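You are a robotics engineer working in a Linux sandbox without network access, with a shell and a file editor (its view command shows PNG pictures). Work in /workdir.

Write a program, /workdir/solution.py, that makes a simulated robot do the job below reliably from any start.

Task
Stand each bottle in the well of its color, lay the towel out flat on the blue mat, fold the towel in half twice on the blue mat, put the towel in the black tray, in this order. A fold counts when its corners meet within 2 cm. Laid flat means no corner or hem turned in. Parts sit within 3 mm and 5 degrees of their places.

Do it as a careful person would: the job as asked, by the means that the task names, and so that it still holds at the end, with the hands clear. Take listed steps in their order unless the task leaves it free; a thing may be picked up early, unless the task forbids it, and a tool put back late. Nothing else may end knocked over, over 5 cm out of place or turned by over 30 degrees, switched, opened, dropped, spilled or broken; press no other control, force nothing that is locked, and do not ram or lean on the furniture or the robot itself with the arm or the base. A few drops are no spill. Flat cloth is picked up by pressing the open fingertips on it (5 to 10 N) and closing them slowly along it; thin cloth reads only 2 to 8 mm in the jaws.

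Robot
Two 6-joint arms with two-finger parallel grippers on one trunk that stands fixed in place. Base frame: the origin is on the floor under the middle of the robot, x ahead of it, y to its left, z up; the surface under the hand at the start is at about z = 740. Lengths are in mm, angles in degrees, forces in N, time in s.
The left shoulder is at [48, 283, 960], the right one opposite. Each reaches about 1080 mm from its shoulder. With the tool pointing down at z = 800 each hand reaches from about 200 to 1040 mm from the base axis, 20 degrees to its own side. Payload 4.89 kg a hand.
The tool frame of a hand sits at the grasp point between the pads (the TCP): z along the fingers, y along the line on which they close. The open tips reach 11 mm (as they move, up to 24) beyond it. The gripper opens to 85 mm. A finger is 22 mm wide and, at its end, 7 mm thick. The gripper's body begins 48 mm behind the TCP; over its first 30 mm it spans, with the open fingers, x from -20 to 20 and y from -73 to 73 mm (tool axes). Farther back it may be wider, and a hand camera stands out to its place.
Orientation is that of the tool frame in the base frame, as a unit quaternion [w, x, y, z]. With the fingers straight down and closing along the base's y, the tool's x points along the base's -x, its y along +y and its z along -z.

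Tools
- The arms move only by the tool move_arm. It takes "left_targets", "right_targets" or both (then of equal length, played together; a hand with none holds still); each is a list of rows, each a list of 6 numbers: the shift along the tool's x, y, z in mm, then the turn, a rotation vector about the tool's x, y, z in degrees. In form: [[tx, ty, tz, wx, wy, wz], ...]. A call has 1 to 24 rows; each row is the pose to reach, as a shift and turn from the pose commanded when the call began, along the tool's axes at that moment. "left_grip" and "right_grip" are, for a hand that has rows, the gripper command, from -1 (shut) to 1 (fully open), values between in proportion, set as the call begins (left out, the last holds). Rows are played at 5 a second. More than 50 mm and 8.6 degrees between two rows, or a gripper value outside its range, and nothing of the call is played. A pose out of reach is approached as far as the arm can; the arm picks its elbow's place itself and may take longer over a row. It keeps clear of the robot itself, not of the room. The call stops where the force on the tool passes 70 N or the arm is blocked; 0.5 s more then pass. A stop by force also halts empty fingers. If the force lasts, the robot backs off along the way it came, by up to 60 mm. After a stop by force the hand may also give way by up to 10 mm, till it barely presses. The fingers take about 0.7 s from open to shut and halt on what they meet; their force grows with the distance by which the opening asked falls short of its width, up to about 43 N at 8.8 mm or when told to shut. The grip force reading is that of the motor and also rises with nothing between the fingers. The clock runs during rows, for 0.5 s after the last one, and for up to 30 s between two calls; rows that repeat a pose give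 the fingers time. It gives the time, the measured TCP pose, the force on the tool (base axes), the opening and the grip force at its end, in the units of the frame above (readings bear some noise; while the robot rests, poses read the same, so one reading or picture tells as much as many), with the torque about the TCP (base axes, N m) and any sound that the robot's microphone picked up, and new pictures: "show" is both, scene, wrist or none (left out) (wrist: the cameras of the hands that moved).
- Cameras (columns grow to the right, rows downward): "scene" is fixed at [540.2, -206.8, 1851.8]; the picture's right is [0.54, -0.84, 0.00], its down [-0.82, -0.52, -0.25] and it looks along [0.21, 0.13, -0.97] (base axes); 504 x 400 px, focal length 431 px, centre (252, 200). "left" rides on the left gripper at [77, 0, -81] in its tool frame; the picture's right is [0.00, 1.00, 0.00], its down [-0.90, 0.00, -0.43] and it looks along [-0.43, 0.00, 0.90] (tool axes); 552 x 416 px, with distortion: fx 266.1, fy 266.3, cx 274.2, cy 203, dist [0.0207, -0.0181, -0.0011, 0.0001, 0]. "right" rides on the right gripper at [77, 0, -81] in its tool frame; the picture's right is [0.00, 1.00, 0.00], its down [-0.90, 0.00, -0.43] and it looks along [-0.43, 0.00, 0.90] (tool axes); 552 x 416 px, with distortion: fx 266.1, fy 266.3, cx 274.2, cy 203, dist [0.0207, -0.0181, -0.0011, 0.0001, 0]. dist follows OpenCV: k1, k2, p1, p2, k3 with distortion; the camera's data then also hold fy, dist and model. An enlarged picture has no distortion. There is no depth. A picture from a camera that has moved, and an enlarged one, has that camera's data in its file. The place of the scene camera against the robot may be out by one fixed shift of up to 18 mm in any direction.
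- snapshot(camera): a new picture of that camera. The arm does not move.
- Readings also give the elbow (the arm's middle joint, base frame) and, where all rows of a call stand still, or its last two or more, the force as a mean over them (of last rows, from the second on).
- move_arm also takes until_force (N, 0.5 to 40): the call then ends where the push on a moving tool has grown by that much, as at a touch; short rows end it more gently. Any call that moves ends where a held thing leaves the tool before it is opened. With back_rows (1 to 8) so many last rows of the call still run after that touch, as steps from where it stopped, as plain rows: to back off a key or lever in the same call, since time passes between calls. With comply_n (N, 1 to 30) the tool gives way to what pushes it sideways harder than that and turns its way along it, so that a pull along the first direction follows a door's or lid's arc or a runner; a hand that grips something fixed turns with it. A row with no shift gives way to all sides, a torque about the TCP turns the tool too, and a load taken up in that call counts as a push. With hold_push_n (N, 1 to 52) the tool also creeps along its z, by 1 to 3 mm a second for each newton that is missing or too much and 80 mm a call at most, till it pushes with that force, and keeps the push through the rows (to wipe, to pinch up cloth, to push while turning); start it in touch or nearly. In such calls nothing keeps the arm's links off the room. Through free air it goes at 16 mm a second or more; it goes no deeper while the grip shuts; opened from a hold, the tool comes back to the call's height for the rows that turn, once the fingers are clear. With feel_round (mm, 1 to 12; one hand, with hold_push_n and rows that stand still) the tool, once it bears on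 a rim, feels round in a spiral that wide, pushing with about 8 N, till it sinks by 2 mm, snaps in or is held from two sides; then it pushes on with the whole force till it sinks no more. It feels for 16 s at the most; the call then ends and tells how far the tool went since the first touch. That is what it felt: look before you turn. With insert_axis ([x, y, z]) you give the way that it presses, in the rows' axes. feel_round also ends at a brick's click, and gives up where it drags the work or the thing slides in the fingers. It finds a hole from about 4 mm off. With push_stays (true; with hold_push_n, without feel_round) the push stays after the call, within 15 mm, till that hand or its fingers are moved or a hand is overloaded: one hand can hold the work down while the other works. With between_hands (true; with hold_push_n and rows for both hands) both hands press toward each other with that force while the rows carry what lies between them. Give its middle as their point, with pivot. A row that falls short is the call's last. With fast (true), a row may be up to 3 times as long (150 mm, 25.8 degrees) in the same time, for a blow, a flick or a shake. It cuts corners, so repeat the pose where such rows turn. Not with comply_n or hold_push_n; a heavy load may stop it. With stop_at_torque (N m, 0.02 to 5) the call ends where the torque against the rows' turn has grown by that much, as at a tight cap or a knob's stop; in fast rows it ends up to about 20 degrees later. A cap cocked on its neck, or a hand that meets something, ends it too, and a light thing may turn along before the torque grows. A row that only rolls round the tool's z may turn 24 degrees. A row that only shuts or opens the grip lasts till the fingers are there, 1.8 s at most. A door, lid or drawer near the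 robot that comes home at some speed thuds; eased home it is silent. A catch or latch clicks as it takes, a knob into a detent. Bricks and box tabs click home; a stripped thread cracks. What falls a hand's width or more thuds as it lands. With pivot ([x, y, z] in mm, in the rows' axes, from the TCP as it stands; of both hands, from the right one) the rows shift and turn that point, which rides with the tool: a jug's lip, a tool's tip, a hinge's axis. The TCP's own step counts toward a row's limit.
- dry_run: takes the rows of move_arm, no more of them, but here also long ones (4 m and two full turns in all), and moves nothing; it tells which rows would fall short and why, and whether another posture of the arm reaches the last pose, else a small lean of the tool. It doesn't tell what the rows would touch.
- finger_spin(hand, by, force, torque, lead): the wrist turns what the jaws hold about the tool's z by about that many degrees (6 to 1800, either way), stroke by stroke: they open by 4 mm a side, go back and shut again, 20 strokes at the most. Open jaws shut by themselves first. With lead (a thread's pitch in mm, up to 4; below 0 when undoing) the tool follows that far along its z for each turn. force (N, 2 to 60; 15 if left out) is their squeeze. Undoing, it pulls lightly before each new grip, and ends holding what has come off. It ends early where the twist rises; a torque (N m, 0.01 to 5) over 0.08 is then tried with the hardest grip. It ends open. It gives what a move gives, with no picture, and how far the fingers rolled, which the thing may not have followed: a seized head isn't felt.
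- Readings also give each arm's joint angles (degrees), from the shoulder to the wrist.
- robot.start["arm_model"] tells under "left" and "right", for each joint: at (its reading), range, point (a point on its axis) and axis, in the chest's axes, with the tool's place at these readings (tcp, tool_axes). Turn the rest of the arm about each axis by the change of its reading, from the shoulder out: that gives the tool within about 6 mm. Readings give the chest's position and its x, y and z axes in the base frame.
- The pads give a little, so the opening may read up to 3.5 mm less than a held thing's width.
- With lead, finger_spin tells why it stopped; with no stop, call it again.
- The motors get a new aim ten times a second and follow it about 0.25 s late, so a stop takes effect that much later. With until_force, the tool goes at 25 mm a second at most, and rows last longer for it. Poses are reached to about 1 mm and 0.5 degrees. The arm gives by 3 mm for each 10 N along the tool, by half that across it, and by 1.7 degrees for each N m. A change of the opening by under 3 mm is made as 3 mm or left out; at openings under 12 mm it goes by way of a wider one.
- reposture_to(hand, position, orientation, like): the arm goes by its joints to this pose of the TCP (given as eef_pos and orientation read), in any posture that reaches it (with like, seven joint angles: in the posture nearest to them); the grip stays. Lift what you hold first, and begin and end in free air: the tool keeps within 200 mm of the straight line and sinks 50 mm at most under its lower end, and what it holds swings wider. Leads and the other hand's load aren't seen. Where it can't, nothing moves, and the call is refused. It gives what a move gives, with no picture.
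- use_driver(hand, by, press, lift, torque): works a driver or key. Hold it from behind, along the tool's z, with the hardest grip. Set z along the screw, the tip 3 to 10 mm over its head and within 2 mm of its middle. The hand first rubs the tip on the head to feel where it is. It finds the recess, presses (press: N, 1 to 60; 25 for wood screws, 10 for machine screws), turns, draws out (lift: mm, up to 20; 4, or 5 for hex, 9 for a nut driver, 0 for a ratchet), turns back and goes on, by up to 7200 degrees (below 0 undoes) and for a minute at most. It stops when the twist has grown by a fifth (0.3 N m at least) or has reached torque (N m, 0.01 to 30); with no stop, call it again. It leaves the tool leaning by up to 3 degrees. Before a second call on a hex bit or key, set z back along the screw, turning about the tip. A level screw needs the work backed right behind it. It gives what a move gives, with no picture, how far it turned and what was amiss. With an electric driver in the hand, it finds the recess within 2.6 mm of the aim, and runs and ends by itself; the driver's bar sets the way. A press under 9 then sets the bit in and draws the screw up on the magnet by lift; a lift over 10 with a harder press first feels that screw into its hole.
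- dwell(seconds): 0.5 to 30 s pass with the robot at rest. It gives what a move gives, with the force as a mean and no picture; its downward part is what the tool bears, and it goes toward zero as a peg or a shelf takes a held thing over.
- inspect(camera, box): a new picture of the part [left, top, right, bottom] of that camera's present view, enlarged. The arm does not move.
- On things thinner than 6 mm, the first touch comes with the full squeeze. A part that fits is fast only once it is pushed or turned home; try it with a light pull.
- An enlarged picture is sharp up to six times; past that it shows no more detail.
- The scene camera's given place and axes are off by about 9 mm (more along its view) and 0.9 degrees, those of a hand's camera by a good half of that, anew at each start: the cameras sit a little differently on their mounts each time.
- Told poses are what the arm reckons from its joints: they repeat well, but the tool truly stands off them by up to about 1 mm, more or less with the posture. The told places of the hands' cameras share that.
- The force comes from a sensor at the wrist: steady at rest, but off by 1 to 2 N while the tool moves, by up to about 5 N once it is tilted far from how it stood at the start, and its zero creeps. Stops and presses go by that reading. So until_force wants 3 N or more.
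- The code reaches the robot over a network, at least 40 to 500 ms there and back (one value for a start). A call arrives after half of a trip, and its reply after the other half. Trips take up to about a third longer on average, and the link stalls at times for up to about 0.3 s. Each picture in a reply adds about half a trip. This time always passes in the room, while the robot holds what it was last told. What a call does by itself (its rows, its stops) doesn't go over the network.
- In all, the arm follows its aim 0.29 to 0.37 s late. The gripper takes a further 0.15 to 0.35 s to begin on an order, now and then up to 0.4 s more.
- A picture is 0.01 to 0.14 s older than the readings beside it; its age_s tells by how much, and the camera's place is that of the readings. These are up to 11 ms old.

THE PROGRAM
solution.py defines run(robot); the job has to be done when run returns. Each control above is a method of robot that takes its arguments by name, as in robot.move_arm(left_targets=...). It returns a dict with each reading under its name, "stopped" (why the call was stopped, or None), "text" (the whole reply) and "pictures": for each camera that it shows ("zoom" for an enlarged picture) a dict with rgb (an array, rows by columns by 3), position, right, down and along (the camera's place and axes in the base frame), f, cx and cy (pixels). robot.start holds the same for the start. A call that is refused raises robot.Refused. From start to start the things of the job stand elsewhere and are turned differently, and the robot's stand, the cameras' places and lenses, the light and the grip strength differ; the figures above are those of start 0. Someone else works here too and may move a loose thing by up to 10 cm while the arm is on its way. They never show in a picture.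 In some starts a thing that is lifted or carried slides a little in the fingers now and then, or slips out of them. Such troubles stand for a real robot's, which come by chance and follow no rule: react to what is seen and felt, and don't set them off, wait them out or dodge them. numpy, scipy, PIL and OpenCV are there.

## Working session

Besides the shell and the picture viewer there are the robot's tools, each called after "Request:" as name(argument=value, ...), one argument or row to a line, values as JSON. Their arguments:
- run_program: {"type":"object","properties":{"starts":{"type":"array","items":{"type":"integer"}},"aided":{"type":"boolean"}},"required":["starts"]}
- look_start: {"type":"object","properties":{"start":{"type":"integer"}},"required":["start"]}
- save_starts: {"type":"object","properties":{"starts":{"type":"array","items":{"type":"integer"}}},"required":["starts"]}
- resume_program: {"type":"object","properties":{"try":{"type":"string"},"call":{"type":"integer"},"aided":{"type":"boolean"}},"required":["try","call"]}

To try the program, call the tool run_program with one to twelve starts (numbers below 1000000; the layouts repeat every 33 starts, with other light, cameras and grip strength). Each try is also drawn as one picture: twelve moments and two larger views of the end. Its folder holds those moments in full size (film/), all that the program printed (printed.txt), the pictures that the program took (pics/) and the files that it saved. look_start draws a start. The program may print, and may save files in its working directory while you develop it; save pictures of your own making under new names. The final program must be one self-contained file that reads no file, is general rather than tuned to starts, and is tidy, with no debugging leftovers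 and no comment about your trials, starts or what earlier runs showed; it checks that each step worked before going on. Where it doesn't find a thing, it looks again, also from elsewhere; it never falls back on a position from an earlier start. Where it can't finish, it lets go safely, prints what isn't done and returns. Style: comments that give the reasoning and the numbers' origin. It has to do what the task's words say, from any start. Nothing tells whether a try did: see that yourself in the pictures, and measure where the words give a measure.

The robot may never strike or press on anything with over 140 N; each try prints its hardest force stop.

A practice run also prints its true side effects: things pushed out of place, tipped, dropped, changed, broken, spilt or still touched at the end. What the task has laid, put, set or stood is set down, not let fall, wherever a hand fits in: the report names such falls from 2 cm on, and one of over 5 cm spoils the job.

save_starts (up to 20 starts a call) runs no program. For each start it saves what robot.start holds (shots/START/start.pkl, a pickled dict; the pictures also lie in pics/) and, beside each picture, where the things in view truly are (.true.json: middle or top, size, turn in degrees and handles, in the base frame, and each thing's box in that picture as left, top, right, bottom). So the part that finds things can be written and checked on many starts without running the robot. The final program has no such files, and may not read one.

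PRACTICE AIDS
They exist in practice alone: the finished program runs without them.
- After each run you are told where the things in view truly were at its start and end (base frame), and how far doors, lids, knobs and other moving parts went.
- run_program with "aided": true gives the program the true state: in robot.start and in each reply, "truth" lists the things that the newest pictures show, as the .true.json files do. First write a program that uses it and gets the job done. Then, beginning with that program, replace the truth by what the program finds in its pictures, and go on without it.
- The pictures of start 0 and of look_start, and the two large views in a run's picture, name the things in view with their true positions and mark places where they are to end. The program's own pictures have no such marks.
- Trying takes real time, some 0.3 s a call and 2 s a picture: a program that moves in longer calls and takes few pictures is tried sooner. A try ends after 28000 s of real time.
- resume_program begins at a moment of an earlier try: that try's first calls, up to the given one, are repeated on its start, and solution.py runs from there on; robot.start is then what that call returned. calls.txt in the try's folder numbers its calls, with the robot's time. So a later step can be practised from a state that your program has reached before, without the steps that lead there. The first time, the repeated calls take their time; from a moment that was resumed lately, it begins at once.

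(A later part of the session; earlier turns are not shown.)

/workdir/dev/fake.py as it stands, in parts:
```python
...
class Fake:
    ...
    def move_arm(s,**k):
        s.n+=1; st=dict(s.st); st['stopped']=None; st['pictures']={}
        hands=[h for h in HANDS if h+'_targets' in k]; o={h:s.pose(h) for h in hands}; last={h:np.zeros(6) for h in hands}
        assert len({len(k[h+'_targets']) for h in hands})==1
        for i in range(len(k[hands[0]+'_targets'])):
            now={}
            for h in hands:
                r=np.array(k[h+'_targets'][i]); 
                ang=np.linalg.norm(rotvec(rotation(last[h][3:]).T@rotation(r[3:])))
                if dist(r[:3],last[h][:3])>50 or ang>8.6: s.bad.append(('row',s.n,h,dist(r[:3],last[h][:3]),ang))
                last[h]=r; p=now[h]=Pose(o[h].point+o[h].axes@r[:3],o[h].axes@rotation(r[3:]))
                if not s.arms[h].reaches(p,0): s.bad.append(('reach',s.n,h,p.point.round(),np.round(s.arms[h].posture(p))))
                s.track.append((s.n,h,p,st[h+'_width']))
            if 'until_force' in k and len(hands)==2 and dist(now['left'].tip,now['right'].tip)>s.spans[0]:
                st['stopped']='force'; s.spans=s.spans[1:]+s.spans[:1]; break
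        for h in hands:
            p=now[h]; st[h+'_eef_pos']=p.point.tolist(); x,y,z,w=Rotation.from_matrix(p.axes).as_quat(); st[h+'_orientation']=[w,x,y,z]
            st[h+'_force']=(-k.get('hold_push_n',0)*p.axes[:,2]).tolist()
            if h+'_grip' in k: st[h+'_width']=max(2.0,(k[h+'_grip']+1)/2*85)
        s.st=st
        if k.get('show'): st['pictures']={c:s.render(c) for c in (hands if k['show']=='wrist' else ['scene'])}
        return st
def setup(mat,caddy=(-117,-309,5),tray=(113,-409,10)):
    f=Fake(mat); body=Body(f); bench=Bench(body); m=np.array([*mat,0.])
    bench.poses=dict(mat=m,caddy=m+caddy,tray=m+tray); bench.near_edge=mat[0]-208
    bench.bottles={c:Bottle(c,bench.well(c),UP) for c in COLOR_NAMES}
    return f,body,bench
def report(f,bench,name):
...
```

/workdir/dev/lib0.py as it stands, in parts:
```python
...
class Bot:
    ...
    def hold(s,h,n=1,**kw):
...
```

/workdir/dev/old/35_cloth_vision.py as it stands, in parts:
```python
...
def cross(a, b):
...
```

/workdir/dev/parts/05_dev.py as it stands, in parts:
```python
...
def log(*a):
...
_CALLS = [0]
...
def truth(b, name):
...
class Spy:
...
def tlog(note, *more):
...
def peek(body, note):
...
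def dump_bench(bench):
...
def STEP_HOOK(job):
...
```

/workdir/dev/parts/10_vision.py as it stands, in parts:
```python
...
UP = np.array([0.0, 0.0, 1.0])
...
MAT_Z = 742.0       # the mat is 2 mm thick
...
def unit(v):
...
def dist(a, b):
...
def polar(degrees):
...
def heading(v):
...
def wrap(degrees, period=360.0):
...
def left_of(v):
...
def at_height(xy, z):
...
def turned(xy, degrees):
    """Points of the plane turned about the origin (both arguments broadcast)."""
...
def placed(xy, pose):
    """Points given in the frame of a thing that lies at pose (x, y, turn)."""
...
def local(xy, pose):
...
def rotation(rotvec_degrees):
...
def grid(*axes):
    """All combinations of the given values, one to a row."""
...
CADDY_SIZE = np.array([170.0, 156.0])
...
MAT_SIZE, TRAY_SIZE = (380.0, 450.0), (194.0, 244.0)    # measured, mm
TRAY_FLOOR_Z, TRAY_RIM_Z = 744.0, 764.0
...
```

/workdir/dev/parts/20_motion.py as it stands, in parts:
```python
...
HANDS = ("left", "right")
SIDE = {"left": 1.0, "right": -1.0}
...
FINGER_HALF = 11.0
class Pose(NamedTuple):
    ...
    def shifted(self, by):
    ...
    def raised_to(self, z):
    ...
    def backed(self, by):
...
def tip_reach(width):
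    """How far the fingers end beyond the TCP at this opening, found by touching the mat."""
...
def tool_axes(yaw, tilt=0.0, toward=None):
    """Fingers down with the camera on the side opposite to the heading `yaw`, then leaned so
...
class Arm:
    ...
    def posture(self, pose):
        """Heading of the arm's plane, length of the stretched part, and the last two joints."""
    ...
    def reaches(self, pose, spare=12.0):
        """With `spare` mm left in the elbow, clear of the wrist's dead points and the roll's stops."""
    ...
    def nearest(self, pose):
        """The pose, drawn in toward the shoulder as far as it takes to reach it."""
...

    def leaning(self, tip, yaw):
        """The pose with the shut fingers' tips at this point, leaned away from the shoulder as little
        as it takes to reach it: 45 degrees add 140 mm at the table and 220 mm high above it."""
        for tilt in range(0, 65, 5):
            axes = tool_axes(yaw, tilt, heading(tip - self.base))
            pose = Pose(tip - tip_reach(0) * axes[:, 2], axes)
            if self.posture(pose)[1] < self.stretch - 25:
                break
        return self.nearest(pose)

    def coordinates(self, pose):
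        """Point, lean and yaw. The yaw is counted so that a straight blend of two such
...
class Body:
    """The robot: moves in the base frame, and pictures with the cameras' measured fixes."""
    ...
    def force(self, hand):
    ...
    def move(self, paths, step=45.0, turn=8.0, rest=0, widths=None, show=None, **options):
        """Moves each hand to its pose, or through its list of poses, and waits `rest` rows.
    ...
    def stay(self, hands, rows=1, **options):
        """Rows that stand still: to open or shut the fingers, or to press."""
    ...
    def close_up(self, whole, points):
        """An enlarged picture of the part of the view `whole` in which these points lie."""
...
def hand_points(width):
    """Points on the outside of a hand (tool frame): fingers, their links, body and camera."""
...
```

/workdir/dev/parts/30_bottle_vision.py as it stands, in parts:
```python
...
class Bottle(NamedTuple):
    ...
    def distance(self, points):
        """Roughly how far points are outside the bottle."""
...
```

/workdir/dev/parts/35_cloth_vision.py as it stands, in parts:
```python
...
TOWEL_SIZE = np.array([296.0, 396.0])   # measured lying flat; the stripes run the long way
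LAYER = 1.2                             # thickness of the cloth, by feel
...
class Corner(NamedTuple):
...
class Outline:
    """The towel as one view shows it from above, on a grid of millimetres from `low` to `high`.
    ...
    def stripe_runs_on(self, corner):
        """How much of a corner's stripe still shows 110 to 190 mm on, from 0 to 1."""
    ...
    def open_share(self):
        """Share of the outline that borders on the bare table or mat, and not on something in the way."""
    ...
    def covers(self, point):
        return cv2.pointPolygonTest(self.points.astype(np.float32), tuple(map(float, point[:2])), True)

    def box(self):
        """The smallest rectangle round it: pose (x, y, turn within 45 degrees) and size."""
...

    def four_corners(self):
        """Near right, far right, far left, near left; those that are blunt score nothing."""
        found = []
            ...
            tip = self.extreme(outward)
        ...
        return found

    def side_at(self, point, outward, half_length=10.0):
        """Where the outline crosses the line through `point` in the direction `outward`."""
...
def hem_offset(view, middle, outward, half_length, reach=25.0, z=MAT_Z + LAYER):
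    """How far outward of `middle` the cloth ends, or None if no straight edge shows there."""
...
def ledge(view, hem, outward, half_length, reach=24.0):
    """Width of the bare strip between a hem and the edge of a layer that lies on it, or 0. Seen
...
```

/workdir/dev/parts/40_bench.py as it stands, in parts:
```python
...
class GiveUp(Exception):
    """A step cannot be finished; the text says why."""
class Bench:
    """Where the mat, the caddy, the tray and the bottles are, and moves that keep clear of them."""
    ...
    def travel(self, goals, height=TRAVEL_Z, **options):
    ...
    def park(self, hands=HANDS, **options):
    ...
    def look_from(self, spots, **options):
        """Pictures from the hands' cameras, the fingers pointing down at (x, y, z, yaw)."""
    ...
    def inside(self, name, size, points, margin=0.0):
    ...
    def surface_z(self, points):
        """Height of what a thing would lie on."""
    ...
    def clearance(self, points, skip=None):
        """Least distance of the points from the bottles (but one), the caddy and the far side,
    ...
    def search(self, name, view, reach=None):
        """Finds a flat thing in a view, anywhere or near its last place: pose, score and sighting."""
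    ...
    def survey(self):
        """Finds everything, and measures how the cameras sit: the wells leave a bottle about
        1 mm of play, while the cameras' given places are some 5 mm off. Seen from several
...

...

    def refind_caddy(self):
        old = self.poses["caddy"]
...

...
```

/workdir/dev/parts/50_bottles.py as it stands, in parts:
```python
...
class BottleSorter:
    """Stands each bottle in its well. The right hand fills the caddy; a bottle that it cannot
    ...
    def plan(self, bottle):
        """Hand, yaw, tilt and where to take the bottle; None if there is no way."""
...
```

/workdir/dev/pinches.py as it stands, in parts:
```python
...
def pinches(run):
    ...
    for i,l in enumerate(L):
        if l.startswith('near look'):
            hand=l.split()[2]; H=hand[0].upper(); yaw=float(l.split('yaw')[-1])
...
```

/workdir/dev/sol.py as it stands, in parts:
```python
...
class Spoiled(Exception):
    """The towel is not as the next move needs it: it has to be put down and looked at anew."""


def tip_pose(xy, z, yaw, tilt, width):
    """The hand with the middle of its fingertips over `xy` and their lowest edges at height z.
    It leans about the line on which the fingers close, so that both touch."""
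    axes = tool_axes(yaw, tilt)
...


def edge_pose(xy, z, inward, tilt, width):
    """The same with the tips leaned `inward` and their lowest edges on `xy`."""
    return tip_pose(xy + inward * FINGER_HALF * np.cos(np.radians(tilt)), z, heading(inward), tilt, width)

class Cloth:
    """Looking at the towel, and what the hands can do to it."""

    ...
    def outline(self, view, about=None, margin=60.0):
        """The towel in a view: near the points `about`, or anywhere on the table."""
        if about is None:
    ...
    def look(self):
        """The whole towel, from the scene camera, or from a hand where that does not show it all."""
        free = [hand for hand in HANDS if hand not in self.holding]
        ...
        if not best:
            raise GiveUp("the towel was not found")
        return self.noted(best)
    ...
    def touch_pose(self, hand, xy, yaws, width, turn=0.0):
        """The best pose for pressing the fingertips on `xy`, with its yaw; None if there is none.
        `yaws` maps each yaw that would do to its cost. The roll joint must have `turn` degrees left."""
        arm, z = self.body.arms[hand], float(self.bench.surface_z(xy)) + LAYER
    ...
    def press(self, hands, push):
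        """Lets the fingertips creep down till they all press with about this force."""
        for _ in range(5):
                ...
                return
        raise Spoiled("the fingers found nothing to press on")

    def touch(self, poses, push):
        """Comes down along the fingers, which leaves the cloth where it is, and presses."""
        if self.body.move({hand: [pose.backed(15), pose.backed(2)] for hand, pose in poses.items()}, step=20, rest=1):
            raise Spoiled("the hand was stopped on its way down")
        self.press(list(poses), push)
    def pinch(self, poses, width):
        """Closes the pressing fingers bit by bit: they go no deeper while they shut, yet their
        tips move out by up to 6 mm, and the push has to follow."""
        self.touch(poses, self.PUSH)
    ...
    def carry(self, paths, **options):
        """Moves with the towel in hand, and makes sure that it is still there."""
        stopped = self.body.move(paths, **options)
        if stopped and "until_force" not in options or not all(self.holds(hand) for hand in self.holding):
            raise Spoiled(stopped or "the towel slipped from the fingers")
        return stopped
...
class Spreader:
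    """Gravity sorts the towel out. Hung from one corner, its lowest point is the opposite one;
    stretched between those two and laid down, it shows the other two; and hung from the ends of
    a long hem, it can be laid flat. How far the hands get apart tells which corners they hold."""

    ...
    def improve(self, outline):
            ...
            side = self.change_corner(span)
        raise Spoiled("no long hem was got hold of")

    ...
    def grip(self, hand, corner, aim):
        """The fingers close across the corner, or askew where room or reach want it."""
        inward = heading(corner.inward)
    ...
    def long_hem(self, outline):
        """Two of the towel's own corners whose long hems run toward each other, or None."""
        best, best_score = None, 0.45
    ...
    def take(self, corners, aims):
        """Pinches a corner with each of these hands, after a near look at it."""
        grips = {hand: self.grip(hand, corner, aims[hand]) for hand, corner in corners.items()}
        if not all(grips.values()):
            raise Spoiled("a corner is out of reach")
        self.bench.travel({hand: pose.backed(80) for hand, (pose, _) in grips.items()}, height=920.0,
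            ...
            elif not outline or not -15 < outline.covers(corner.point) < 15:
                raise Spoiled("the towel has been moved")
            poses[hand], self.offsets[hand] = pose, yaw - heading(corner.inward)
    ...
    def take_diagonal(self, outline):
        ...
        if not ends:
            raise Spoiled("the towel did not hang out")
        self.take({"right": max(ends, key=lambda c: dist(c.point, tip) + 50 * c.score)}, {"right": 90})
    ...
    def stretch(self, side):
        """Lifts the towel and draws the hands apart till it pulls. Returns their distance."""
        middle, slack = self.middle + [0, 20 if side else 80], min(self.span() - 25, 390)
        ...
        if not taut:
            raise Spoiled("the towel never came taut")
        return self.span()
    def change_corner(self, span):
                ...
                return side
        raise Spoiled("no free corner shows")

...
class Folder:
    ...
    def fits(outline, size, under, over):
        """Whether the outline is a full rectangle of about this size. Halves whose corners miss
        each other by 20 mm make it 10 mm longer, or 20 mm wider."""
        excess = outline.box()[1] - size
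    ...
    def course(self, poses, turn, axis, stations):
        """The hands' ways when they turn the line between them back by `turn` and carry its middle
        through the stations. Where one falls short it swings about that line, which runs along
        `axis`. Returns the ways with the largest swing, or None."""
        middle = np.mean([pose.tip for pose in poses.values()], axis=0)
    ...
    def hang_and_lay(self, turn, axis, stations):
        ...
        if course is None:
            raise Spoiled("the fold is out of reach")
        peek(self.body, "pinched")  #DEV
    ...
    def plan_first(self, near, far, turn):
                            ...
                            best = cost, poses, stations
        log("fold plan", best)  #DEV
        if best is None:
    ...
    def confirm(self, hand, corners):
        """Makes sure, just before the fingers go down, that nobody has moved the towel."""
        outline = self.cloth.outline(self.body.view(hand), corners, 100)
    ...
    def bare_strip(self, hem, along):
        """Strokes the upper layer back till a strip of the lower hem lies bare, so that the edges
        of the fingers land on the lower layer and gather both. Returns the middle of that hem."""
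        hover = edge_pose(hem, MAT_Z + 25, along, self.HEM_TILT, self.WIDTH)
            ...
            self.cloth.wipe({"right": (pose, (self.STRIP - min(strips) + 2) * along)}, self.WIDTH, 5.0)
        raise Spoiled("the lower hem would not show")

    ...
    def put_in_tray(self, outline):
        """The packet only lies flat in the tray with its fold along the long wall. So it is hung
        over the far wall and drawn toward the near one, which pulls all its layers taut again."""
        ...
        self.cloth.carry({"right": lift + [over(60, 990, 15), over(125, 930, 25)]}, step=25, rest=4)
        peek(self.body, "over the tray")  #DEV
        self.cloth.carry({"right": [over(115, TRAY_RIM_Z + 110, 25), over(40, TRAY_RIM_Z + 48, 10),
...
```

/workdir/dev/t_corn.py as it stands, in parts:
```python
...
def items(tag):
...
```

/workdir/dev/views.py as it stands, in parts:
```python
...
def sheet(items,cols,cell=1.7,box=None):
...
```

```bash
cd /workdir/dev; sed -i 's/Bottle(c,bench.well(c),UP)/bench.at_home(c)/' fake.py; python3 /tmp/g.py
```

```text
(815, -15) near right 0 0 True 52 [10, 5, 0, 0, 0]
(815, -15) near right 0 10 True 30 [0, 0, 0, 0, 0]
(815, -15) near right 180 0 True 111 [10, 15, 20, 30, 35]
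(815, -15) near right 180 -15 True 82 [5, 25, 40, None, None]
(815, -15) near left 0 0 True 52 [10, 20, 25, 35, 40]
(815, -15) near left 0 10 True 30 [0, 5, 15, 20, 30]
(815, -15) near left 180 0 True 111 [20, 20, 25, 35, 40]
(815, -15) near left 180 -15 True 82 [35, 20, 10, 15, 25]
(815, 85) near right 0 0 True 52 [0, 0, 0, 0, 10]
(815, 85) near right 0 10 True 30 [0, 0, 0, 0, 10]
(815, 85) near right 180 0 False 111 [25, 30, 40, 35, 30]
(815, 85) near right 180 -15 False 82 [45, None, None, None, None]
(815, 85) near left 0 0 True 52 [30, 40, None, None, None]
(815, 85) near left 0 10 True 30 [20, 25, 35, 45, None]
(815, 85) near left 180 0 True 111 [30, 40, None, None, None]
(815, 85) near left 180 -15 True 82 [10, 20, 30, 40, None]
(815, -115) near right 0 0 False 52 [35, 25, 15, 5, 5]
(815, -115) near right 0 10 True 30 [25, 15, 5, 0, 0]
(815, -115) near right 180 0 False 111 [35, 25, 15, 10, 15]
(815, -115) near right 180 -15 True 82 [15, 5, 0, 15, 30]
(815, -115) near left 0 0 True 52 [0, 0, 10, 15, 20]
(815, -115) near left 0 10 True 30 [0, 0, 0, 0, 10]
(815, -115) near left 180 0 False 111 [35, 30, 20, 15, 20]
(815, -115) near left 180 -15 False 82 [None, None, 40, 30, 10]
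(865, -115) near right 0 0 False 52 [None, 45, 35, 25, 20]
(865, -115) near right 0 10 True 30 [45, 30, 20, 10, 5]
(865, -115) near right 180 0 False 111 [None, 45, 35, 25, 20]
(865, -115) near right 180 -15 True 82 [35, 20, 10, 25, 40]
(865, -115) near left 0 0 True 52 [10, 15, 25, 30, 40]
(865, -115) near left 0 10 True 30 [0, 0, 10, 15, 25]
(865, -115) near left 180 0 False 111 [40, 30, 25, 30, 40]
(865, -115) near left 180 -15 False 82 [None, None, None, 35, 20]
```

```bash
cd /workdir/dev; cat > parts/60_cloth.py <<'E'
# ---------------------------------------------------------------- handling cloth

class Spoiled(Exception):
    """The towel is not as the next move needs it: it has to be put down and looked at anew."""


def tip_pose(xy, z, yaw, tilt, width):
    """The hand with the middle of its fingertips over `xy` and their lowest edges at height z.
    It leans about the line on which the fingers close, so that both touch."""
    axes = tool_axes(yaw, tilt)
    return Pose(at_height(xy, z + FINGER_HALF * abs(axes[2, 0])) - tip_reach(width) * axes[:, 2], axes)


def edge_pose(xy, z, inward, tilt, width):
    """The same with the tips leaned `inward` and their lowest edges on `xy`."""
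    return tip_pose(xy + inward * FINGER_HALF * np.cos(np.radians(tilt)), z, heading(inward), tilt, width)


class Cloth:
    """Looking at the towel, and what the hands can do to it."""

    PUSH, LIGHT_PUSH = 8.0, 4.0     # the task advises 5 to 10 N for pinching up cloth

    def __init__(self, bench):
        self.bench, self.body = bench, bench.body
        self.holding = set()

    @property
    def mat(self):
        return self.bench.poses["mat"][:2]

    # ---- looking

    def allowed(self, xy):
        bench = self.bench
        on_table = (xy[..., 0] > bench.near_edge + 4) & (xy[..., 0] < self.mat[0] + MAT_SIZE[0] / 2 + 25)
        return (on_table | bench.inside("tray", TRAY_SIZE, xy, 40)) & ~bench.inside("caddy", CADDY_SIZE, xy, 15)

    def outline(self, view, about=None, margin=60.0):
        """The towel in a view: near the points `about`, or anywhere on the table."""
        if about is None:
            about = self.mat + [[-200, -600], [220, 650]]
        about = np.reshape(about, (-1, 2))
        return Outline(view, about.min(0) - margin, about.max(0) + margin, self.allowed)

    def look(self):
        """The whole towel, from the scene camera, or from a hand where that does not show it all."""
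        self.bench.park([hand for hand in HANDS if hand not in self.holding], rest=1)
        whole = self.body.view("scene")
        rough = self.outline(whole)
        about = rough.points if rough else self.mat + [[-200, -250], [200, 550]]
        frame = grid(*np.stack([about.min(0) - 40, about.max(0) + 40], 1))
        best = self.outline(self.body.close_up(whole, at_height(frame, MAT_Z)), about)
        if not self.holding and not (best and best.open_share() > 0.9 and best.centre[1] < self.mat[1] + 250):
            best = self.look_closer(best)
        if not best:
            raise Spoiled("the towel was not found")
        noted(best)  #DEV
        return best

    def look_closer(self, best):
        for spot in ([best.centre] if best else []) + [self.mat + [0, y] for y in (0, 380, -380)]:
            hand = "left" if spot[1] > self.mat[1] - 100 else "right"
            self.bench.park([other for other in HANDS if other != hand])
            outline = self.outline(self.bench.look_from({hand: (spot[0] + 10, spot[1], 1060, 0)})[hand])
            if outline and (outline.open_share() > 0.9 or not best or outline.area > best.area):
                best = outline
            if best and best.open_share() > 0.8:
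                break
        return best

    def corner_seen(self, hand, corner, within):
        """A corner as the hand's camera shows it now, or None."""
        outline = self.outline(self.body.view(hand), corner.point + 30 * corner.inward, 100)
        near = [c for c in outline.corners if dist(c.point, corner.point) < within and c.inward @ corner.inward > 0.7]
        seen = min(near, key=lambda c: dist(c.point, corner.point) - 20 * c.score, default=None)
        log("near look", hand, corner.point, corner.score, "->", seen and (seen.point, round(seen.angle), round(seen.score, 2)))  #DEV
        return seen

    # ---- planning

    def fits(self, hand, pose, width):
        """Gap round the hand at this pose; negative if it cannot come down there."""
        arm = self.body.arms[hand]
        if not (arm.reaches(pose) and arm.reaches(pose.backed(70))):
            return -1.0
        return self.bench.clearance(pose.point + hand_points(width) @ pose.axes.T)

    def touch_pose(self, hand, xy, yaws, width, turn=0.0):
        """The best pose for pressing the fingertips on `xy`, with its yaw; None if there is none.
        `yaws` maps each yaw that would do to its cost. The roll joint must have `turn` degrees left."""
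        z = float(self.bench.surface_z(xy)) + LAYER
        best, best_cost = None, np.inf
        for (yaw, cost), tilt in itertools.product(yaws.items(), (0, 12, -12, 24, -24, 36, -36)):
            pose = tip_pose(xy, z, yaw, tilt, width)
            room = self.fits(hand, pose, width) if cost + abs(tilt) < best_cost else -1.0
            if room > 5:
                roll = self.body.arms[hand].posture(pose)[3]
                total = cost + abs(tilt) + 4 * max(0, 20 - room) + 4 * max(0, abs(roll - turn) - 130) + abs(roll) / 20
                if total < best_cost:
                    best, best_cost = (pose, yaw), total
        return best

    # ---- doing

    def approach(self, poses, width, look=True):
        """Brings the fingers 70 mm above these poses, from where the cameras show what they will meet."""
        if self.bench.travel({hand: pose.backed(70) for hand, pose in poses.items()}, height=920.0,
                             widths=dict.fromkeys(poses, width), rest=1, show="wrist" if look else None):
            raise Spoiled("the hand did not get to the towel")

    def press(self, hands, push):
        """Lets the fingertips creep down till they all press with about this force."""
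        for _ in range(5):
            self.body.stay(hands, rows=4, hold_push_n=push)
            if all(-self.body.force(hand) @ self.body.pose(hand).axes[:, 2] > 0.7 * push for hand in hands):
                return
        raise Spoiled("the fingers found nothing to press on")

    def touch(self, poses, push):
        """Comes down along the fingers, which leaves the cloth where it is, and presses."""
        if self.body.move({hand: [pose.backed(15), pose.backed(2)] for hand, pose in poses.items()}, step=20, rest=1):
            raise Spoiled("the hand was stopped on its way down")
        self.press(list(poses), push)

    def pinch(self, poses, width):
        """Closes the pressing fingers bit by bit: they go no deeper while they shut, yet their
        tips move out by up to 6 mm, and the push has to follow."""
        self.touch(poses, self.PUSH)
        self.holding |= set(poses)
        for opening in np.linspace(width, 0, int(np.ceil(width / 14)) + 1)[1:]:
            self.body.stay(list(poses), hold_push_n=self.PUSH, widths=dict.fromkeys(poses, opening))
        self.check_hold("the fingers closed on nothing")

    def check_hold(self, otherwise):
        """A pinch of cloth reads 1.2 mm or more; empty fingers read none."""
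        if min(self.body.width(hand) for hand in self.holding) < 0.7:
            raise Spoiled(otherwise)

    def carry(self, paths, **options):
        """Moves with the towel in hand, and makes sure that it is still there."""
        stopped = self.body.move(paths, **options)
        if stopped and "until_force" not in options:
            raise Spoiled(stopped)
        self.check_hold("the towel slipped from the fingers")
        return stopped

    def let_go(self, hands, width=45.0):
        self.body.stay(hands, rows=2, widths=dict.fromkeys(hands, width))
        self.withdraw(hands)

    def withdraw(self, hands, **options):
        self.holding -= set(hands)
        self.body.move({hand: [self.body.pose(hand).backed(by) for by in (30, 70)] for hand in hands}, step=20, **options)

    def wipe(self, strokes, push=LIGHT_PUSH):
        """Presses the fingertips on the cloth and drags its top layer along: hand -> (pose, shift)."""
        self.touch({hand: pose for hand, (pose, _) in strokes.items()}, push)
        self.body.move({hand: self.body.pose(hand).shifted(at_height(shift, 0.0)) for hand, (_, shift) in strokes.items()},
                       step=4, rest=1, hold_push_n=push)
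        self.body.move({hand: self.body.pose(hand).shifted(15 * UP) for hand in strokes}, step=10)

    def shifted_tips(self, shift):
        """The holding hands with their fingertips shifted alike."""
        poses = {hand: self.body.pose(hand) for hand in HANDS if hand in self.holding}
        return {hand: self.body.arms[hand].leaning(pose.tip + shift, self.body.arms[hand].coordinates(pose)[6])
                for hand, pose in poses.items()}

    def put_down(self, on_mat=False):
        """Lets down whatever the hands may still hold, and frees them. The opening does not
        prove a hand empty, so none opens before it is down."""
        hands = [hand for hand in HANDS if hand in self.holding]
        if not hands:
            return
        tips = np.array([self.body.pose(hand).tip for hand in hands])
        middle, below = tips.mean(0), at_height(tips, MAT_Z + 20)
        if on_mat or middle[2] > MAT_Z + 150 or self.bench.clearance(below) < 45 or below[:, 0].min() < self.bench.near_edge + 30:
            self.bench.park([hand for hand in HANDS if hand not in hands])
            high = max(middle[2], 1000.0 if len(hands) == 2 else 1150.0)    # from one hand it hangs longer
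            way = [at_height(middle, high), at_height(self.mat + [40, 100], high), at_height(self.mat + [-90, 100], MAT_Z + 20)]
        else:
            way = [at_height(middle, min(middle[2], MAT_Z + 20))]
        for point in way:       # one call each, as a call ends where the towel leaves a hand
            for _ in range(2):
                now = np.mean([self.body.pose(hand).tip for hand in hands], axis=0)
                if dist(now, point) > 8:
                    self.body.move(self.shifted_tips(point - now), step=30)
        self.let_go(hands)
E
cat > parts/70_spread.py <<'E'
# ---------------------------------------------------------------- step 2: opening the towel out

class Spreader:
    """Gravity sorts the towel out. Hung from one corner, its lowest point is the opposite one;
    stretched between those two and laid down, it shows the other two; and hung from the ends of
    a long hem, it can be laid open. How far the hands get apart tells which corners they hold."""

    INSET, WIDTH = 40.0, 55.0       # this far inside a corner both open fingers stand on the cloth
    LONG_SPAN = 310.0               # between the fingertips; 210 for a short hem, 430 or more for a diagonal
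    HANG_Z = 1045.0                 # the towel then hangs just clear of the table

    def __init__(self, cloth):
        self.cloth, self.bench, self.body = cloth, cloth.bench, cloth.body
        self.yaws = {}              # at which each hand's corner points to the other hand

    # ---- corners

    def grip(self, hand, corner):
        """The fingers close across the corner, or askew where room or reach want it."""
        inward = heading(corner.inward)
        yaws = {inward + flip + skew: abs(skew) for skew in (0, 15, -15, 30, -30, 45, -45) for flip in (0, 180)}
        return self.cloth.touch_pose(hand, corner.point + self.INSET * corner.inward, yaws, self.WIDTH,
                                     wrap(-90 * SIDE[hand] - inward))

    def long_hem(self, outline):
        """Two of the towel's own corners whose long hems run toward each other, or None."""
        best, best_score = None, 0.5
        for left, right in itertools.permutations(outline.corners, 2):
            line = right.point - left.point
            if (line[1] < 0 and 290 < np.linalg.norm(line) < 410 and left.across @ right.across > 0
                    and min(unit(line) @ left.hem, -unit(line) @ right.hem) > 0.75):
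                score = min(left.score, right.score) * np.interp(np.linalg.norm(line), [290, 385], [0.6, 1.0])
                if score > best_score and self.grip("left", left) and self.grip("right", right):
                    best, best_score = {"left": left, "right": right}, score
        return best

    def take(self, corners):
        """Pinches a corner with each of these hands, after a near look at it."""
        grips = {hand: self.grip(hand, corner) for hand, corner in corners.items()}
        if not all(grips.values()):
            raise Spoiled("a corner is out of reach")
        self.cloth.approach({hand: pose for hand, (pose, _) in grips.items()}, self.WIDTH)
        poses = {}
        for hand, corner in corners.items():
            pose, yaw = grips[hand]
            spot = corner.point + self.INSET * corner.inward
            seen = self.cloth.corner_seen(hand, corner, 40)
            if seen:
                pose, corner = pose.shifted(at_height(seen.point + self.INSET * seen.inward - spot, 0.0)), seen
            elif not self.cloth.outline(self.body.view(hand), spot, 100).covers(spot):
                raise Spoiled("the towel has been moved")
            poses[hand], self.yaws[hand] = pose, yaw - heading(corner.inward) - 90 * SIDE[hand]
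        self.cloth.pinch(poses, self.WIDTH)

    def holding_at(self, hand, xy, z):
        return self.body.arms[hand].leaning(at_height(xy, z), self.yaws[hand])

    def spread_to(self, stations, span):
        """Ways for both hands, `span` apart along y, through stations (x, y from the mat's middle, z)."""
        return {hand: [self.holding_at(hand, self.cloth.mat + [x, y + SIDE[hand] * span / 2], z) for x, y, z in stations]
                for hand in HANDS}

    def span(self):
        return dist(*(self.body.pose(hand).tip for hand in HANDS))

    # ---- moves

    def open_heap(self, outline):
        """Starts from the likeliest corner that the left hand reaches."""
        def promise(corner):    # a tip that stands out from the heap is likely to lie in one layer
            return corner.score + dist(corner.point, outline.centre) / 300 - corner.angle / 400

        corner = next((c for c in sorted(outline.corners, key=promise, reverse=True) if self.grip("left", c)), None)
        if corner is None:
            return self.fetch(outline)
        self.bench.park(["right"])
        for left_to_try in (3, 2, 1, 0):
            self.take({"left": corner})
            corner, length = self.draw_out()
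            # Only from one corner to the opposite one is the towel this long.
            if length > 422 or not left_to_try:
                break
            self.cloth.let_go(["left"])
        self.take({"right": corner})
        self.lay_open()

    def turn_over(self, pair):
        self.take(pair)
        self.lay_open()

    def draw_out(self):
        """The left hand hangs the towel up and lays it out along y, drawing it 25 mm farther than
        it can be long, so that the end lies flat. Returns that end and its distance."""
        start = np.array([self.cloth.mat[0] - 45, max(self.cloth.mat[1] - 60, -120)])
        lift = [self.cloth.shifted_tips(by * UP)["left"] for by in (40, 200)]
        self.cloth.carry({"left": lift + [self.holding_at("left", start + [0, y], 1190) for y in (250, 0)]}, step=35, rest=3)
        self.cloth.carry({"left": [self.holding_at("left", start + [0, y], z)
                                   for y, z in ((15, 1140), (230, 880), (400, 785), (480, 762))]}, step=30)
        outline, tip = self.cloth.look(), self.body.pose("left").tip[:2]
        ends = [corner for corner in outline.corners if corner.point[1] < tip[1] - 150]
        if not ends:
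            raise Spoiled("the towel did not hang out")
        end = max(ends, key=lambda corner: dist(corner.point, tip) + 40 * corner.score)
        log("drawn", round(dist(end.point, tip)), round(end.score, 2))  #DEV
        return end, dist(end.point, tip)

    def fetch(self, outline):
        """The right hand brings a towel that lies beyond the left one's reach back to the mat."""
        self.bench.park(["left"])
        grip = self.cloth.touch_pose("right", outline.points.mean(0), dict.fromkeys(range(-90, 91, 30), 0), self.WIDTH)
        if not grip:
            raise GiveUp("the towel lies out of reach")
        self.cloth.approach({"right": grip[0]}, self.WIDTH, look=False)
        self.cloth.pinch({"right": grip[0]}, self.WIDTH)
        self.cloth.put_down(on_mat=True)

    def lay_open(self):
        """Changes corners till the hands hold a long hem. The towel is then laid away from the
        robot and dragged 70 mm, which leaves its free hem open on the near side."""
        for _ in range(3):
            span = self.stretch()
            if abs(span - self.LONG_SPAN) < 35:
                way = self.spread_to([(-245, 15, self.HANG_Z), (-230, 15, 990), (-45, 15, 840), (55, 15, 782), (105, 15, 757)], span - 8)
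                self.cloth.carry({hand: path[:1] for hand, path in way.items()}, step=30, rest=3)
                self.cloth.carry({hand: path[1:] for hand, path in way.items()}, step=25)
                return self.cloth.let_go(HANDS)
            self.change_corner(span)
        raise Spoiled("no long hem was got hold of")

    def stretch(self):
        """Lifts the towel and draws the hands apart till it pulls. Returns their distance."""
        middle = [(-40, 70, self.HANG_Z)]
        # Rising by different ways, the hands must not get farther apart than they are.
        lift, up = self.cloth.shifted_tips(110 * UP), self.spread_to(middle, min(self.span() - 25, 380))
        self.cloth.carry({hand: [lift[hand], *up[hand]] for hand in HANDS}, step=30, rest=2)
        taut = self.cloth.carry(self.spread_to(middle, 510), step=5, until_force=3.5)
        log("span", self.span(), taut)  #DEV
        if not taut:
            raise Spoiled("the towel never came taut")
        return self.span()

    def change_corner(self, span):
        """Lays the towel down toward the robot, so that its free corners trail. The long hem of
        each runs to one of the hands: that hand holds on, and the other takes the corner.
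        The corner of the upper layer is best, as the lower one would twist the towel."""
        self.cloth.carry(self.spread_to([(65, 90, 1000), (55, 90, 940), (-70, 90, 810), (-150, 90, 758)], span - 10), step=25)
        outline, choices = self.cloth.look(), []
        for corner, (keeper, taker) in itertools.product(outline.corners, (HANDS, HANDS[::-1])):
            line = self.body.pose(keeper).tip[:2] - corner.point
            length = np.linalg.norm(line)
            if corner.score > 0.35 and 270 < length < 410 and unit(line) @ corner.hem > 0.7 and self.grip(taker, corner):
                choices.append((corner.score + outline.stripe_runs_on(corner) - abs(length - 355) / 100, taker, corner))
        log("choices", [(round(c[0], 2), c[1], c[2].point) for c in choices])  #DEV
        if not choices:
            raise Spoiled("no free corner shows")
        _, taker, corner = max(choices, key=lambda choice: choice[0])
        self.cloth.let_go([taker])
        self.take({taker: corner})
E
cat > parts/75_hem.py <<'E'
# ---------------------------------------------------------------- laying it flat, and the first fold

class Hem:
    """The towel held by the two ends of its near long hem. The fingers close square to the hem,
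    so that what they gather is a straight pleat which spreads out again when they open."""

    WIDTH = 48.0
    FLAP, END = 9.0, 14.0           # of the outer finger from the long hem, of both from the short one
    SPAN = TOWEL_SIZE[1] - 2 * END - 2
    NEAR, ASIDE = -162.0, 12.0      # the near hem's place from the mat's middle: away from the caddy
    YAW = -90.0                     # the right hand's camera then stays off the bottles

    def __init__(self, cloth):
        self.cloth, self.bench, self.body = cloth, cloth.bench, cloth.body

    # ---- judging

    @staticmethod
    def sides(corners):
        """Lengths of the right, far, left and near side, less what they are on a flat towel."""
        return np.array([dist(corners[k].point, corners[(k + 1) % 4].point) - TOWEL_SIZE[k % 2] for k in range(4)])

    def is_open(self, outline):
        """All four corners show, and it lies on the mat: the rest can be wiped out."""
        corners = outline.four_corners()
        return (min(corner.score for corner in corners) > 0.5 and outline.area > 0.85 * TOWEL_SIZE.prod()
                and (np.abs(self.sides(corners)) < 40).all() and abs(outline.box()[0][2]) < 12
                and self.bench.inside("mat", MAT_SIZE, outline.points).all())

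    def is_flat(self, outline):
        """A corner or hem that is turned in takes away a sharp, striped corner or at least 15 mm
        of the towel's length or breadth. A smooth one measures 98 % of its area."""
        corners = outline.four_corners()
        return (self.is_open(outline) and min(corner.score for corner in corners) > 0.7
                and self.sides(corners).min() > -10 and (outline.narrowest() - TOWEL_SIZE).min() > -14
                and outline.area > 0.96 * TOWEL_SIZE.prod())

    def near_corners(self, outline):
        """The ends of a long hem that lies open toward the robot, or None."""
        ends = {hand: [corner for corner in outline.corners if corner.score > 0.6 and corner.across[0] > 0.8
                       and corner.hem[1] * SIDE[hand] < 0 and self.cloth.fits(hand, self.grip(corner), self.WIDTH) > 5]
                for hand in HANDS}
        pairs = [{"left": left, "right": right} for left, right in itertools.product(ends["left"], ends["right"])
                 if 320 < dist(left.point, right.point) < 410 and unit(left.point - right.point)[1] > 0.9]
        return min(pairs, key=lambda pair: pair["left"].point[0] + pair["right"].point[0], default=None)

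    # ---- taking it and letting go

    def grip(self, corner):
        short_hem = 2 * (corner.inward @ corner.hem) * corner.inward - corner.hem
        spot = corner.point + self.END * corner.hem + (self.FLAP + self.WIDTH / 2) * short_hem
        return tip_pose(spot, float(self.bench.surface_z(spot)) + LAYER, heading(short_hem) + self.YAW, 0, self.WIDTH)

    def take(self, corners):
        self.cloth.approach({hand: self.grip(corner) for hand, corner in corners.items()}, self.WIDTH)
        seen = {hand: self.cloth.corner_seen(hand, corner, 25) for hand, corner in corners.items()}
        if not all(corner and corner.score > 0.4 for corner in seen.values()):
            raise Spoiled("the towel has been moved")
        self.cloth.pinch({hand: self.grip(corner) for hand, corner in seen.items()}, self.WIDTH)

    def pose(self, hand, tip):
        return self.body.arms[hand].leaning(tip, self.YAW, toward=0.0)

    def way(self, *stations):
        """Both hands with the hem taut, through stations (x from the near hem's place, height)."""
        return {hand: [self.pose(hand, at_height(self.cloth.mat + [self.NEAR + x, self.ASIDE + SIDE[hand] * self.SPAN / 2], MAT_Z + z))
                       for x, z in stations] for hand in HANDS}

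    def hang(self, x):
        """Lifts the towel clear of the table: 239 mm of it hang below the fingers."""
        lift, way = self.cloth.shifted_tips(np.array([10.0, 0, 40])), self.way((100, 160), (x, 285))
        self.cloth.carry({hand: [lift[hand], *way[hand]] for hand in HANDS}, step=25, rest=4)

    def land(self, spots):
        """Sets the fingertips down on these spots. They come from 5 mm nearer the robot, which
        turns the loose flap outward. Opening while they press, and drawn back by as much as the
        inner finger moves, they spread the pleat toward the robot."""
        self.cloth.carry({hand: [self.pose(hand, at_height(spot + [x, 0], MAT_Z + z)) for x, z in ((10, 26), (-5, 17), (0, 6))]
                          for hand, spot in spots.items()}, step=10, rest=1)
        self.cloth.press(HANDS, Cloth.LIGHT_PUSH)
        start = {hand: self.body.pose(hand) for hand in HANDS}
        for opening in np.linspace(0, self.WIDTH, 5)[1:]:
            shift = np.array([-0.58 * opening, 0, 0])
            self.body.move({hand: start[hand].shifted(shift).raised_to(self.body.pose(hand).point[2]) for hand in HANDS},
                           rest=1, hold_push_n=Cloth.LIGHT_PUSH, widths=dict.fromkeys(HANDS, opening))
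        self.cloth.withdraw(HANDS)

    # ---- moves

    def lay_flat(self, corners):
        """The free hem meets the mat first; the hands then draw toward the robot and down at about
        45 degrees, 35 mm farther than the towel is wide, so that it is dragged smooth."""
        self.take(corners)
        self.hang(325)
        self.cloth.carry(self.way((338, 255), (330, 232), (170, 88), (98, 38)), step=22)
        self.land({hand: path[0].tip[:2] for hand, path in self.way((60, 0)).items()})

    def smooth(self, outline):
        """Wipes the ends of the shorter long hem out to where they belong; the rest holds by its weight."""
        near_right, far_right, far_left, near_left = outline.four_corners()
        hems = [{"left": near_left, "right": near_right}, {"left": far_left, "right": far_right}]
        loose, firm = sorted(hems, key=lambda hem: dist(hem["left"].point, hem["right"].point))
        along = unit(firm["left"].point - firm["right"].point)
        outward = left_of(along) * np.sign(cross(along, loose["left"].point - firm["left"].point))
        middle = (firm["left"].point + firm["right"].point) / 2 + TOWEL_SIZE[0] * outward
        strokes = {}
        for hand, corner in loose.items():
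            out = unit(outward + SIDE[hand] * along)
            shift = middle + SIDE[hand] * along * TOWEL_SIZE[1] / 2 - corner.point + 3 * out
            grip = self.cloth.touch_pose(hand, corner.point - 24 * out + shift, dict.fromkeys(range(-135, 180, 45), 0), 0.0)
            if grip:
                strokes[hand] = grip[0].shifted(at_height(-shift, 0.0)), shift
        log("wipe", {hand: s[1] for hand, s in strokes.items()})  #DEV
        if strokes:
            self.cloth.approach({hand: pose for hand, (pose, _) in strokes.items()}, 0.0, look=False)
            self.cloth.wipe(strokes)

    def fold(self, outline):
        """The far hem is too far off to set a corner down on it. So the towel is laid the other
        way, with its free hem near, and the held one is brought back onto that: on an arc of
        85 mm about the fold, with a halt to see where the lower corners lie."""
        corners = self.near_corners(outline)
        if not corners:
            raise Spoiled("the near hem is out of reach")
        self.take(corners)
        self.hang(-30)
        self.cloth.carry(self.way((-28, 232), (125, 92), (195, 42), (232, 28)), step=22, rest=1)
        peek(self.body, "flipped")  #DEV
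        self.cloth.carry(self.way((208, 60), (155, 82), (108, 68)), step=15, rest=2, show="wrist")
        spots, sure = {}, True
        for hand in HANDS:
            hem, across = np.array([0, -SIDE[hand]]), np.array([1.0, 0])
            point = self.cloth.mat + [self.NEAR, self.ASIDE + SIDE[hand] * TOWEL_SIZE[1] / 2]
            lower = self.cloth.corner_seen(hand, Corner(point, unit(hem + across), hem, 90.0, 1.0), 45)
            sure = sure and lower is not None and lower.score > 0.5
            spots[hand] = (lower.point if sure else point) + self.END * hem + 63 * across
        self.land(spots)
        if not sure:
            raise Spoiled("the lower hem did not lie open")
E
cat > parts/80_fold.py <<'E'
# ---------------------------------------------------------------- the second fold, and the tray

class Folder:
    """The halved towel is pinched up at both ends of its middle line and lifted, so that its two
    ends hang side by side, and is then laid down like a sheet. Its corners are never touched."""

    WIDTH = 45.0
    HEM_TILT = 32.0     # at 18 degrees or less the fingers only catch the upper of two hems
    STRIP = 9.0         # of the lower hem must lie bare for the fingers' edges

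    def __init__(self, cloth):
        self.cloth, self.bench, self.body = cloth, cloth.bench, cloth.body

    # ---- judging

    @staticmethod
    def measures(outline, size, under, over):
        """Whether the outline is a full rectangle of about this size. Halves whose corners miss
        each other by 20 mm make it 10 mm longer across the fold, or 20 mm longer along it."""
        excess = outline.box()[1] - size
        log("measures", excess, outline.narrowest() - size, round(outline.area / np.prod(size), 3))  #DEV
        return bool((excess > -np.array(under)).all() and (excess < over).all() and outline.area > 0.88 * np.prod(size))

    def is_half(self, outline):
        return self.measures(outline, TOWEL_SIZE / [2, 1], (10, 14), (10, 14))

    def is_quarter(self, outline):
        return self.measures(outline, TOWEL_SIZE / 2, (14, 16), (18, 12))

    def confirm(self, hand, corners):
        """Makes sure, just before the fingers go down, that nobody has moved the towel."""
        outline = self.cloth.outline(self.body.view(hand), corners, 100)
        gaps = [np.linalg.norm(outline.points - corner, axis=1).min() if outline else np.inf for corner in corners]
        log("confirm", np.array(gaps))  #DEV
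        if max(gaps) > 10:
            raise Spoiled("the towel has been moved")

    # ---- second fold

    def course(self, poses, turn, stations):
        """The hands' ways when they turn the line between them back by `turn` and carry its middle
        through the stations. Where one falls short it swings about that line, which runs along x.
        Returns the ways with the largest swing, or None."""
        middle = np.mean([pose.tip for pose in poses.values()], axis=0)
        square = rotation(-turn * UP)
        paths, largest = {hand: [] for hand in poses}, 0
        for (hand, pose), station in itertools.product(poses.items(), stations):
            tip = station + at_height(square @ (pose.tip - middle), 0.0)
            for swing in sorted(range(-45, 46, 5), key=abs):
                axes = rotation([swing, 0, 0]) @ square @ pose.axes
                step = Pose(tip - tip_reach(0) * axes[:, 2], axes)
                if self.body.arms[hand].reaches(step):
                    break
            else:
                return None
            paths[hand].append(step)
            largest = max(largest, abs(swing))
        return paths, largest

    def plan_second(self, hem, fold):
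        """The right hand takes the two hems, the left one the first fold. Returns their poses and
        the stations of the lay: 176 mm hang down, and a draw of 235 mm pulls the lower end taut."""
        along, plans = unit(fold - hem), []
        for tilt, end in itertools.product((0, 10), (-40, -80, 0, 35)):
            poses = {"right": edge_pose(hem, MAT_Z, along, self.HEM_TILT, self.WIDTH),
                     "left": tip_pose(fold - 7 * along, MAT_Z + 2 * LAYER, heading(along), tilt, self.WIDTH)}
            stations = [at_height((hem + fold) / 2, MAT_Z + 110)] + [
                at_height(self.cloth.mat + [-85, end + y], MAT_Z + z) for y, z in ((235, 215), (222, 170), (110, 75), (45, 28), (0, 14))]
            course = self.course(poses, heading(along), stations)
            if course and all(self.cloth.fits(hand, pose, self.WIDTH) > 5 for hand, pose in poses.items()):
                plans.append((course[1] + 2 * tilt + abs(end + 40) / 10, poses, stations))
        log("fold plan", [round(p[0]) for p in plans])  #DEV
        if not plans:
            raise Spoiled("the middle line is out of reach")
        return min(plans, key=lambda plan: plan[0])[1:]

    def bare_strip(self, hem, along):
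        """Strokes the upper layer back till a strip of the lower hem lies bare, so that the edges
        of the fingers land on the lower layer and gather both. Returns the middle of that hem."""
        hover = edge_pose(hem, MAT_Z + 25, along, self.HEM_TILT, self.WIDTH)
        for _ in range(5):
            self.body.move({"right": hover}, step=15, rest=2, show="wrist")
            view = self.body.view("right")
            offset = hem_offset(view, hem, -along, 35)
            if offset is None:
                break
            hem = hem - offset * along
            strips = [ledge(view, hem + side * left_of(along) * self.WIDTH / 2, -along, 7) for side in (-1, 1)]
            tlog("strip", offset, strips)  #DEV
            if min(strips) > self.STRIP - 2:
                return hem
            pose = edge_pose(hem + (max(strips) + 5) * along, MAT_Z + 2 * LAYER, along, self.HEM_TILT, self.WIDTH)
            self.cloth.wipe({"right": (pose, (self.STRIP - min(strips) + 2) * along)}, 5.0)
        raise Spoiled("the lower hem would not show")

    def fold(self, outline):
        near_right, far_right, far_left, near_left = (corner.point for corner in outline.four_corners())
        hem, fold = (near_right + near_left) / 2, (far_right + far_left) / 2
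        along = -left_of(unit(near_left - near_right + far_left - far_right))
        middle = (hem + fold) / 2
        hem, fold = outline.side_at(middle, -along), outline.side_at(middle, along)
        poses, stations = self.plan_second(hem, fold)
        self.cloth.approach(poses, self.WIDTH)
        self.confirm("right", [hem + side * 100 * left_of(along) for side in (-1, 1)])
        hem = self.bare_strip(hem, along)
        poses["right"] = edge_pose(hem + along, MAT_Z + LAYER / 2, along, self.HEM_TILT, self.WIDTH)
        self.cloth.pinch(poses, self.WIDTH)
        peek(self.body, "pinched")  #DEV
        course = self.course({hand: self.body.pose(hand) for hand in HANDS}, heading(along), stations)
        if course is None:
            raise Spoiled("the fold is out of reach")
        self.cloth.carry({hand: path[:2] for hand, path in course[0].items()}, step=22, rest=4)
        peek(self.body, "hanging")  #DEV
        self.cloth.carry({hand: path[2:] for hand, path in course[0].items()}, step=16, rest=1)
        peek(self.body, "down")  #DEV
        self.release(HANDS, np.array([0.0, -1.0]), 30)

    def release(self, hands, outward, by):
        """The inner fingers push over what the pinch had gathered, lest it fall back as a pleat."""
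        self.body.stay(hands, rows=2, widths=dict.fromkeys(hands, 24.0))
        self.body.move({hand: self.body.pose(hand).shifted(at_height(by * outward, 0.0)) for hand in hands}, step=8)
        self.cloth.withdraw(hands)

    # ---- the tray

    def scoop(self, outline):
        """Takes the middle of the second fold, which joins all four layers. The hand leans by 12
        degrees so that its outer finger slides on the mat, and follows the closing fingers so
        that the inner one stays put: if it moved, it would drag the top layer along."""
        pose, _ = outline.box()
        inward, width = polar(pose[2] + 90), 36.0
        fold = outline.side_at(pose[:2], -inward, 20)
        axes = tool_axes(pose[2], 12, pose[2] + 90)
        slope = abs(axes[2, 1])
        grip = Pose(at_height(fold + (width / 2 - 8) * inward, MAT_Z + (width / 2 + 7) * slope) - tip_reach(width) * axes[:, 2], axes)
        self.cloth.approach({"right": grip}, width)
        self.confirm("right", [fold + side * 50 * left_of(inward) for side in (-1, 1)])
        self.cloth.touch({"right": grip}, 3.0)
        self.cloth.holding.add("right")
        start = self.body.pose("right")
        for opening in np.linspace(width, 0, 4)[1:]:
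            half = (width - max(opening, 4)) / 2
            self.body.move({"right": start.shifted(at_height(half * inward, 0.8 - half * slope))}, rest=1, widths={"right": opening})
        peek(self.body, "scooped")  #DEV
        self.cloth.check_hold("the fingers closed on nothing")

    def over_tray(self, along, z):
        """The right hand over the tray's long middle line, leaned forward as far as reach wants it."""
        arm, tray = self.body.arms["right"], self.bench.poses["tray"]
        turn = wrap(tray[2], 180)
        tip = at_height(tray[:2] + along * polar(turn + 90), z)
        for tilt in range(0, 45, 3):
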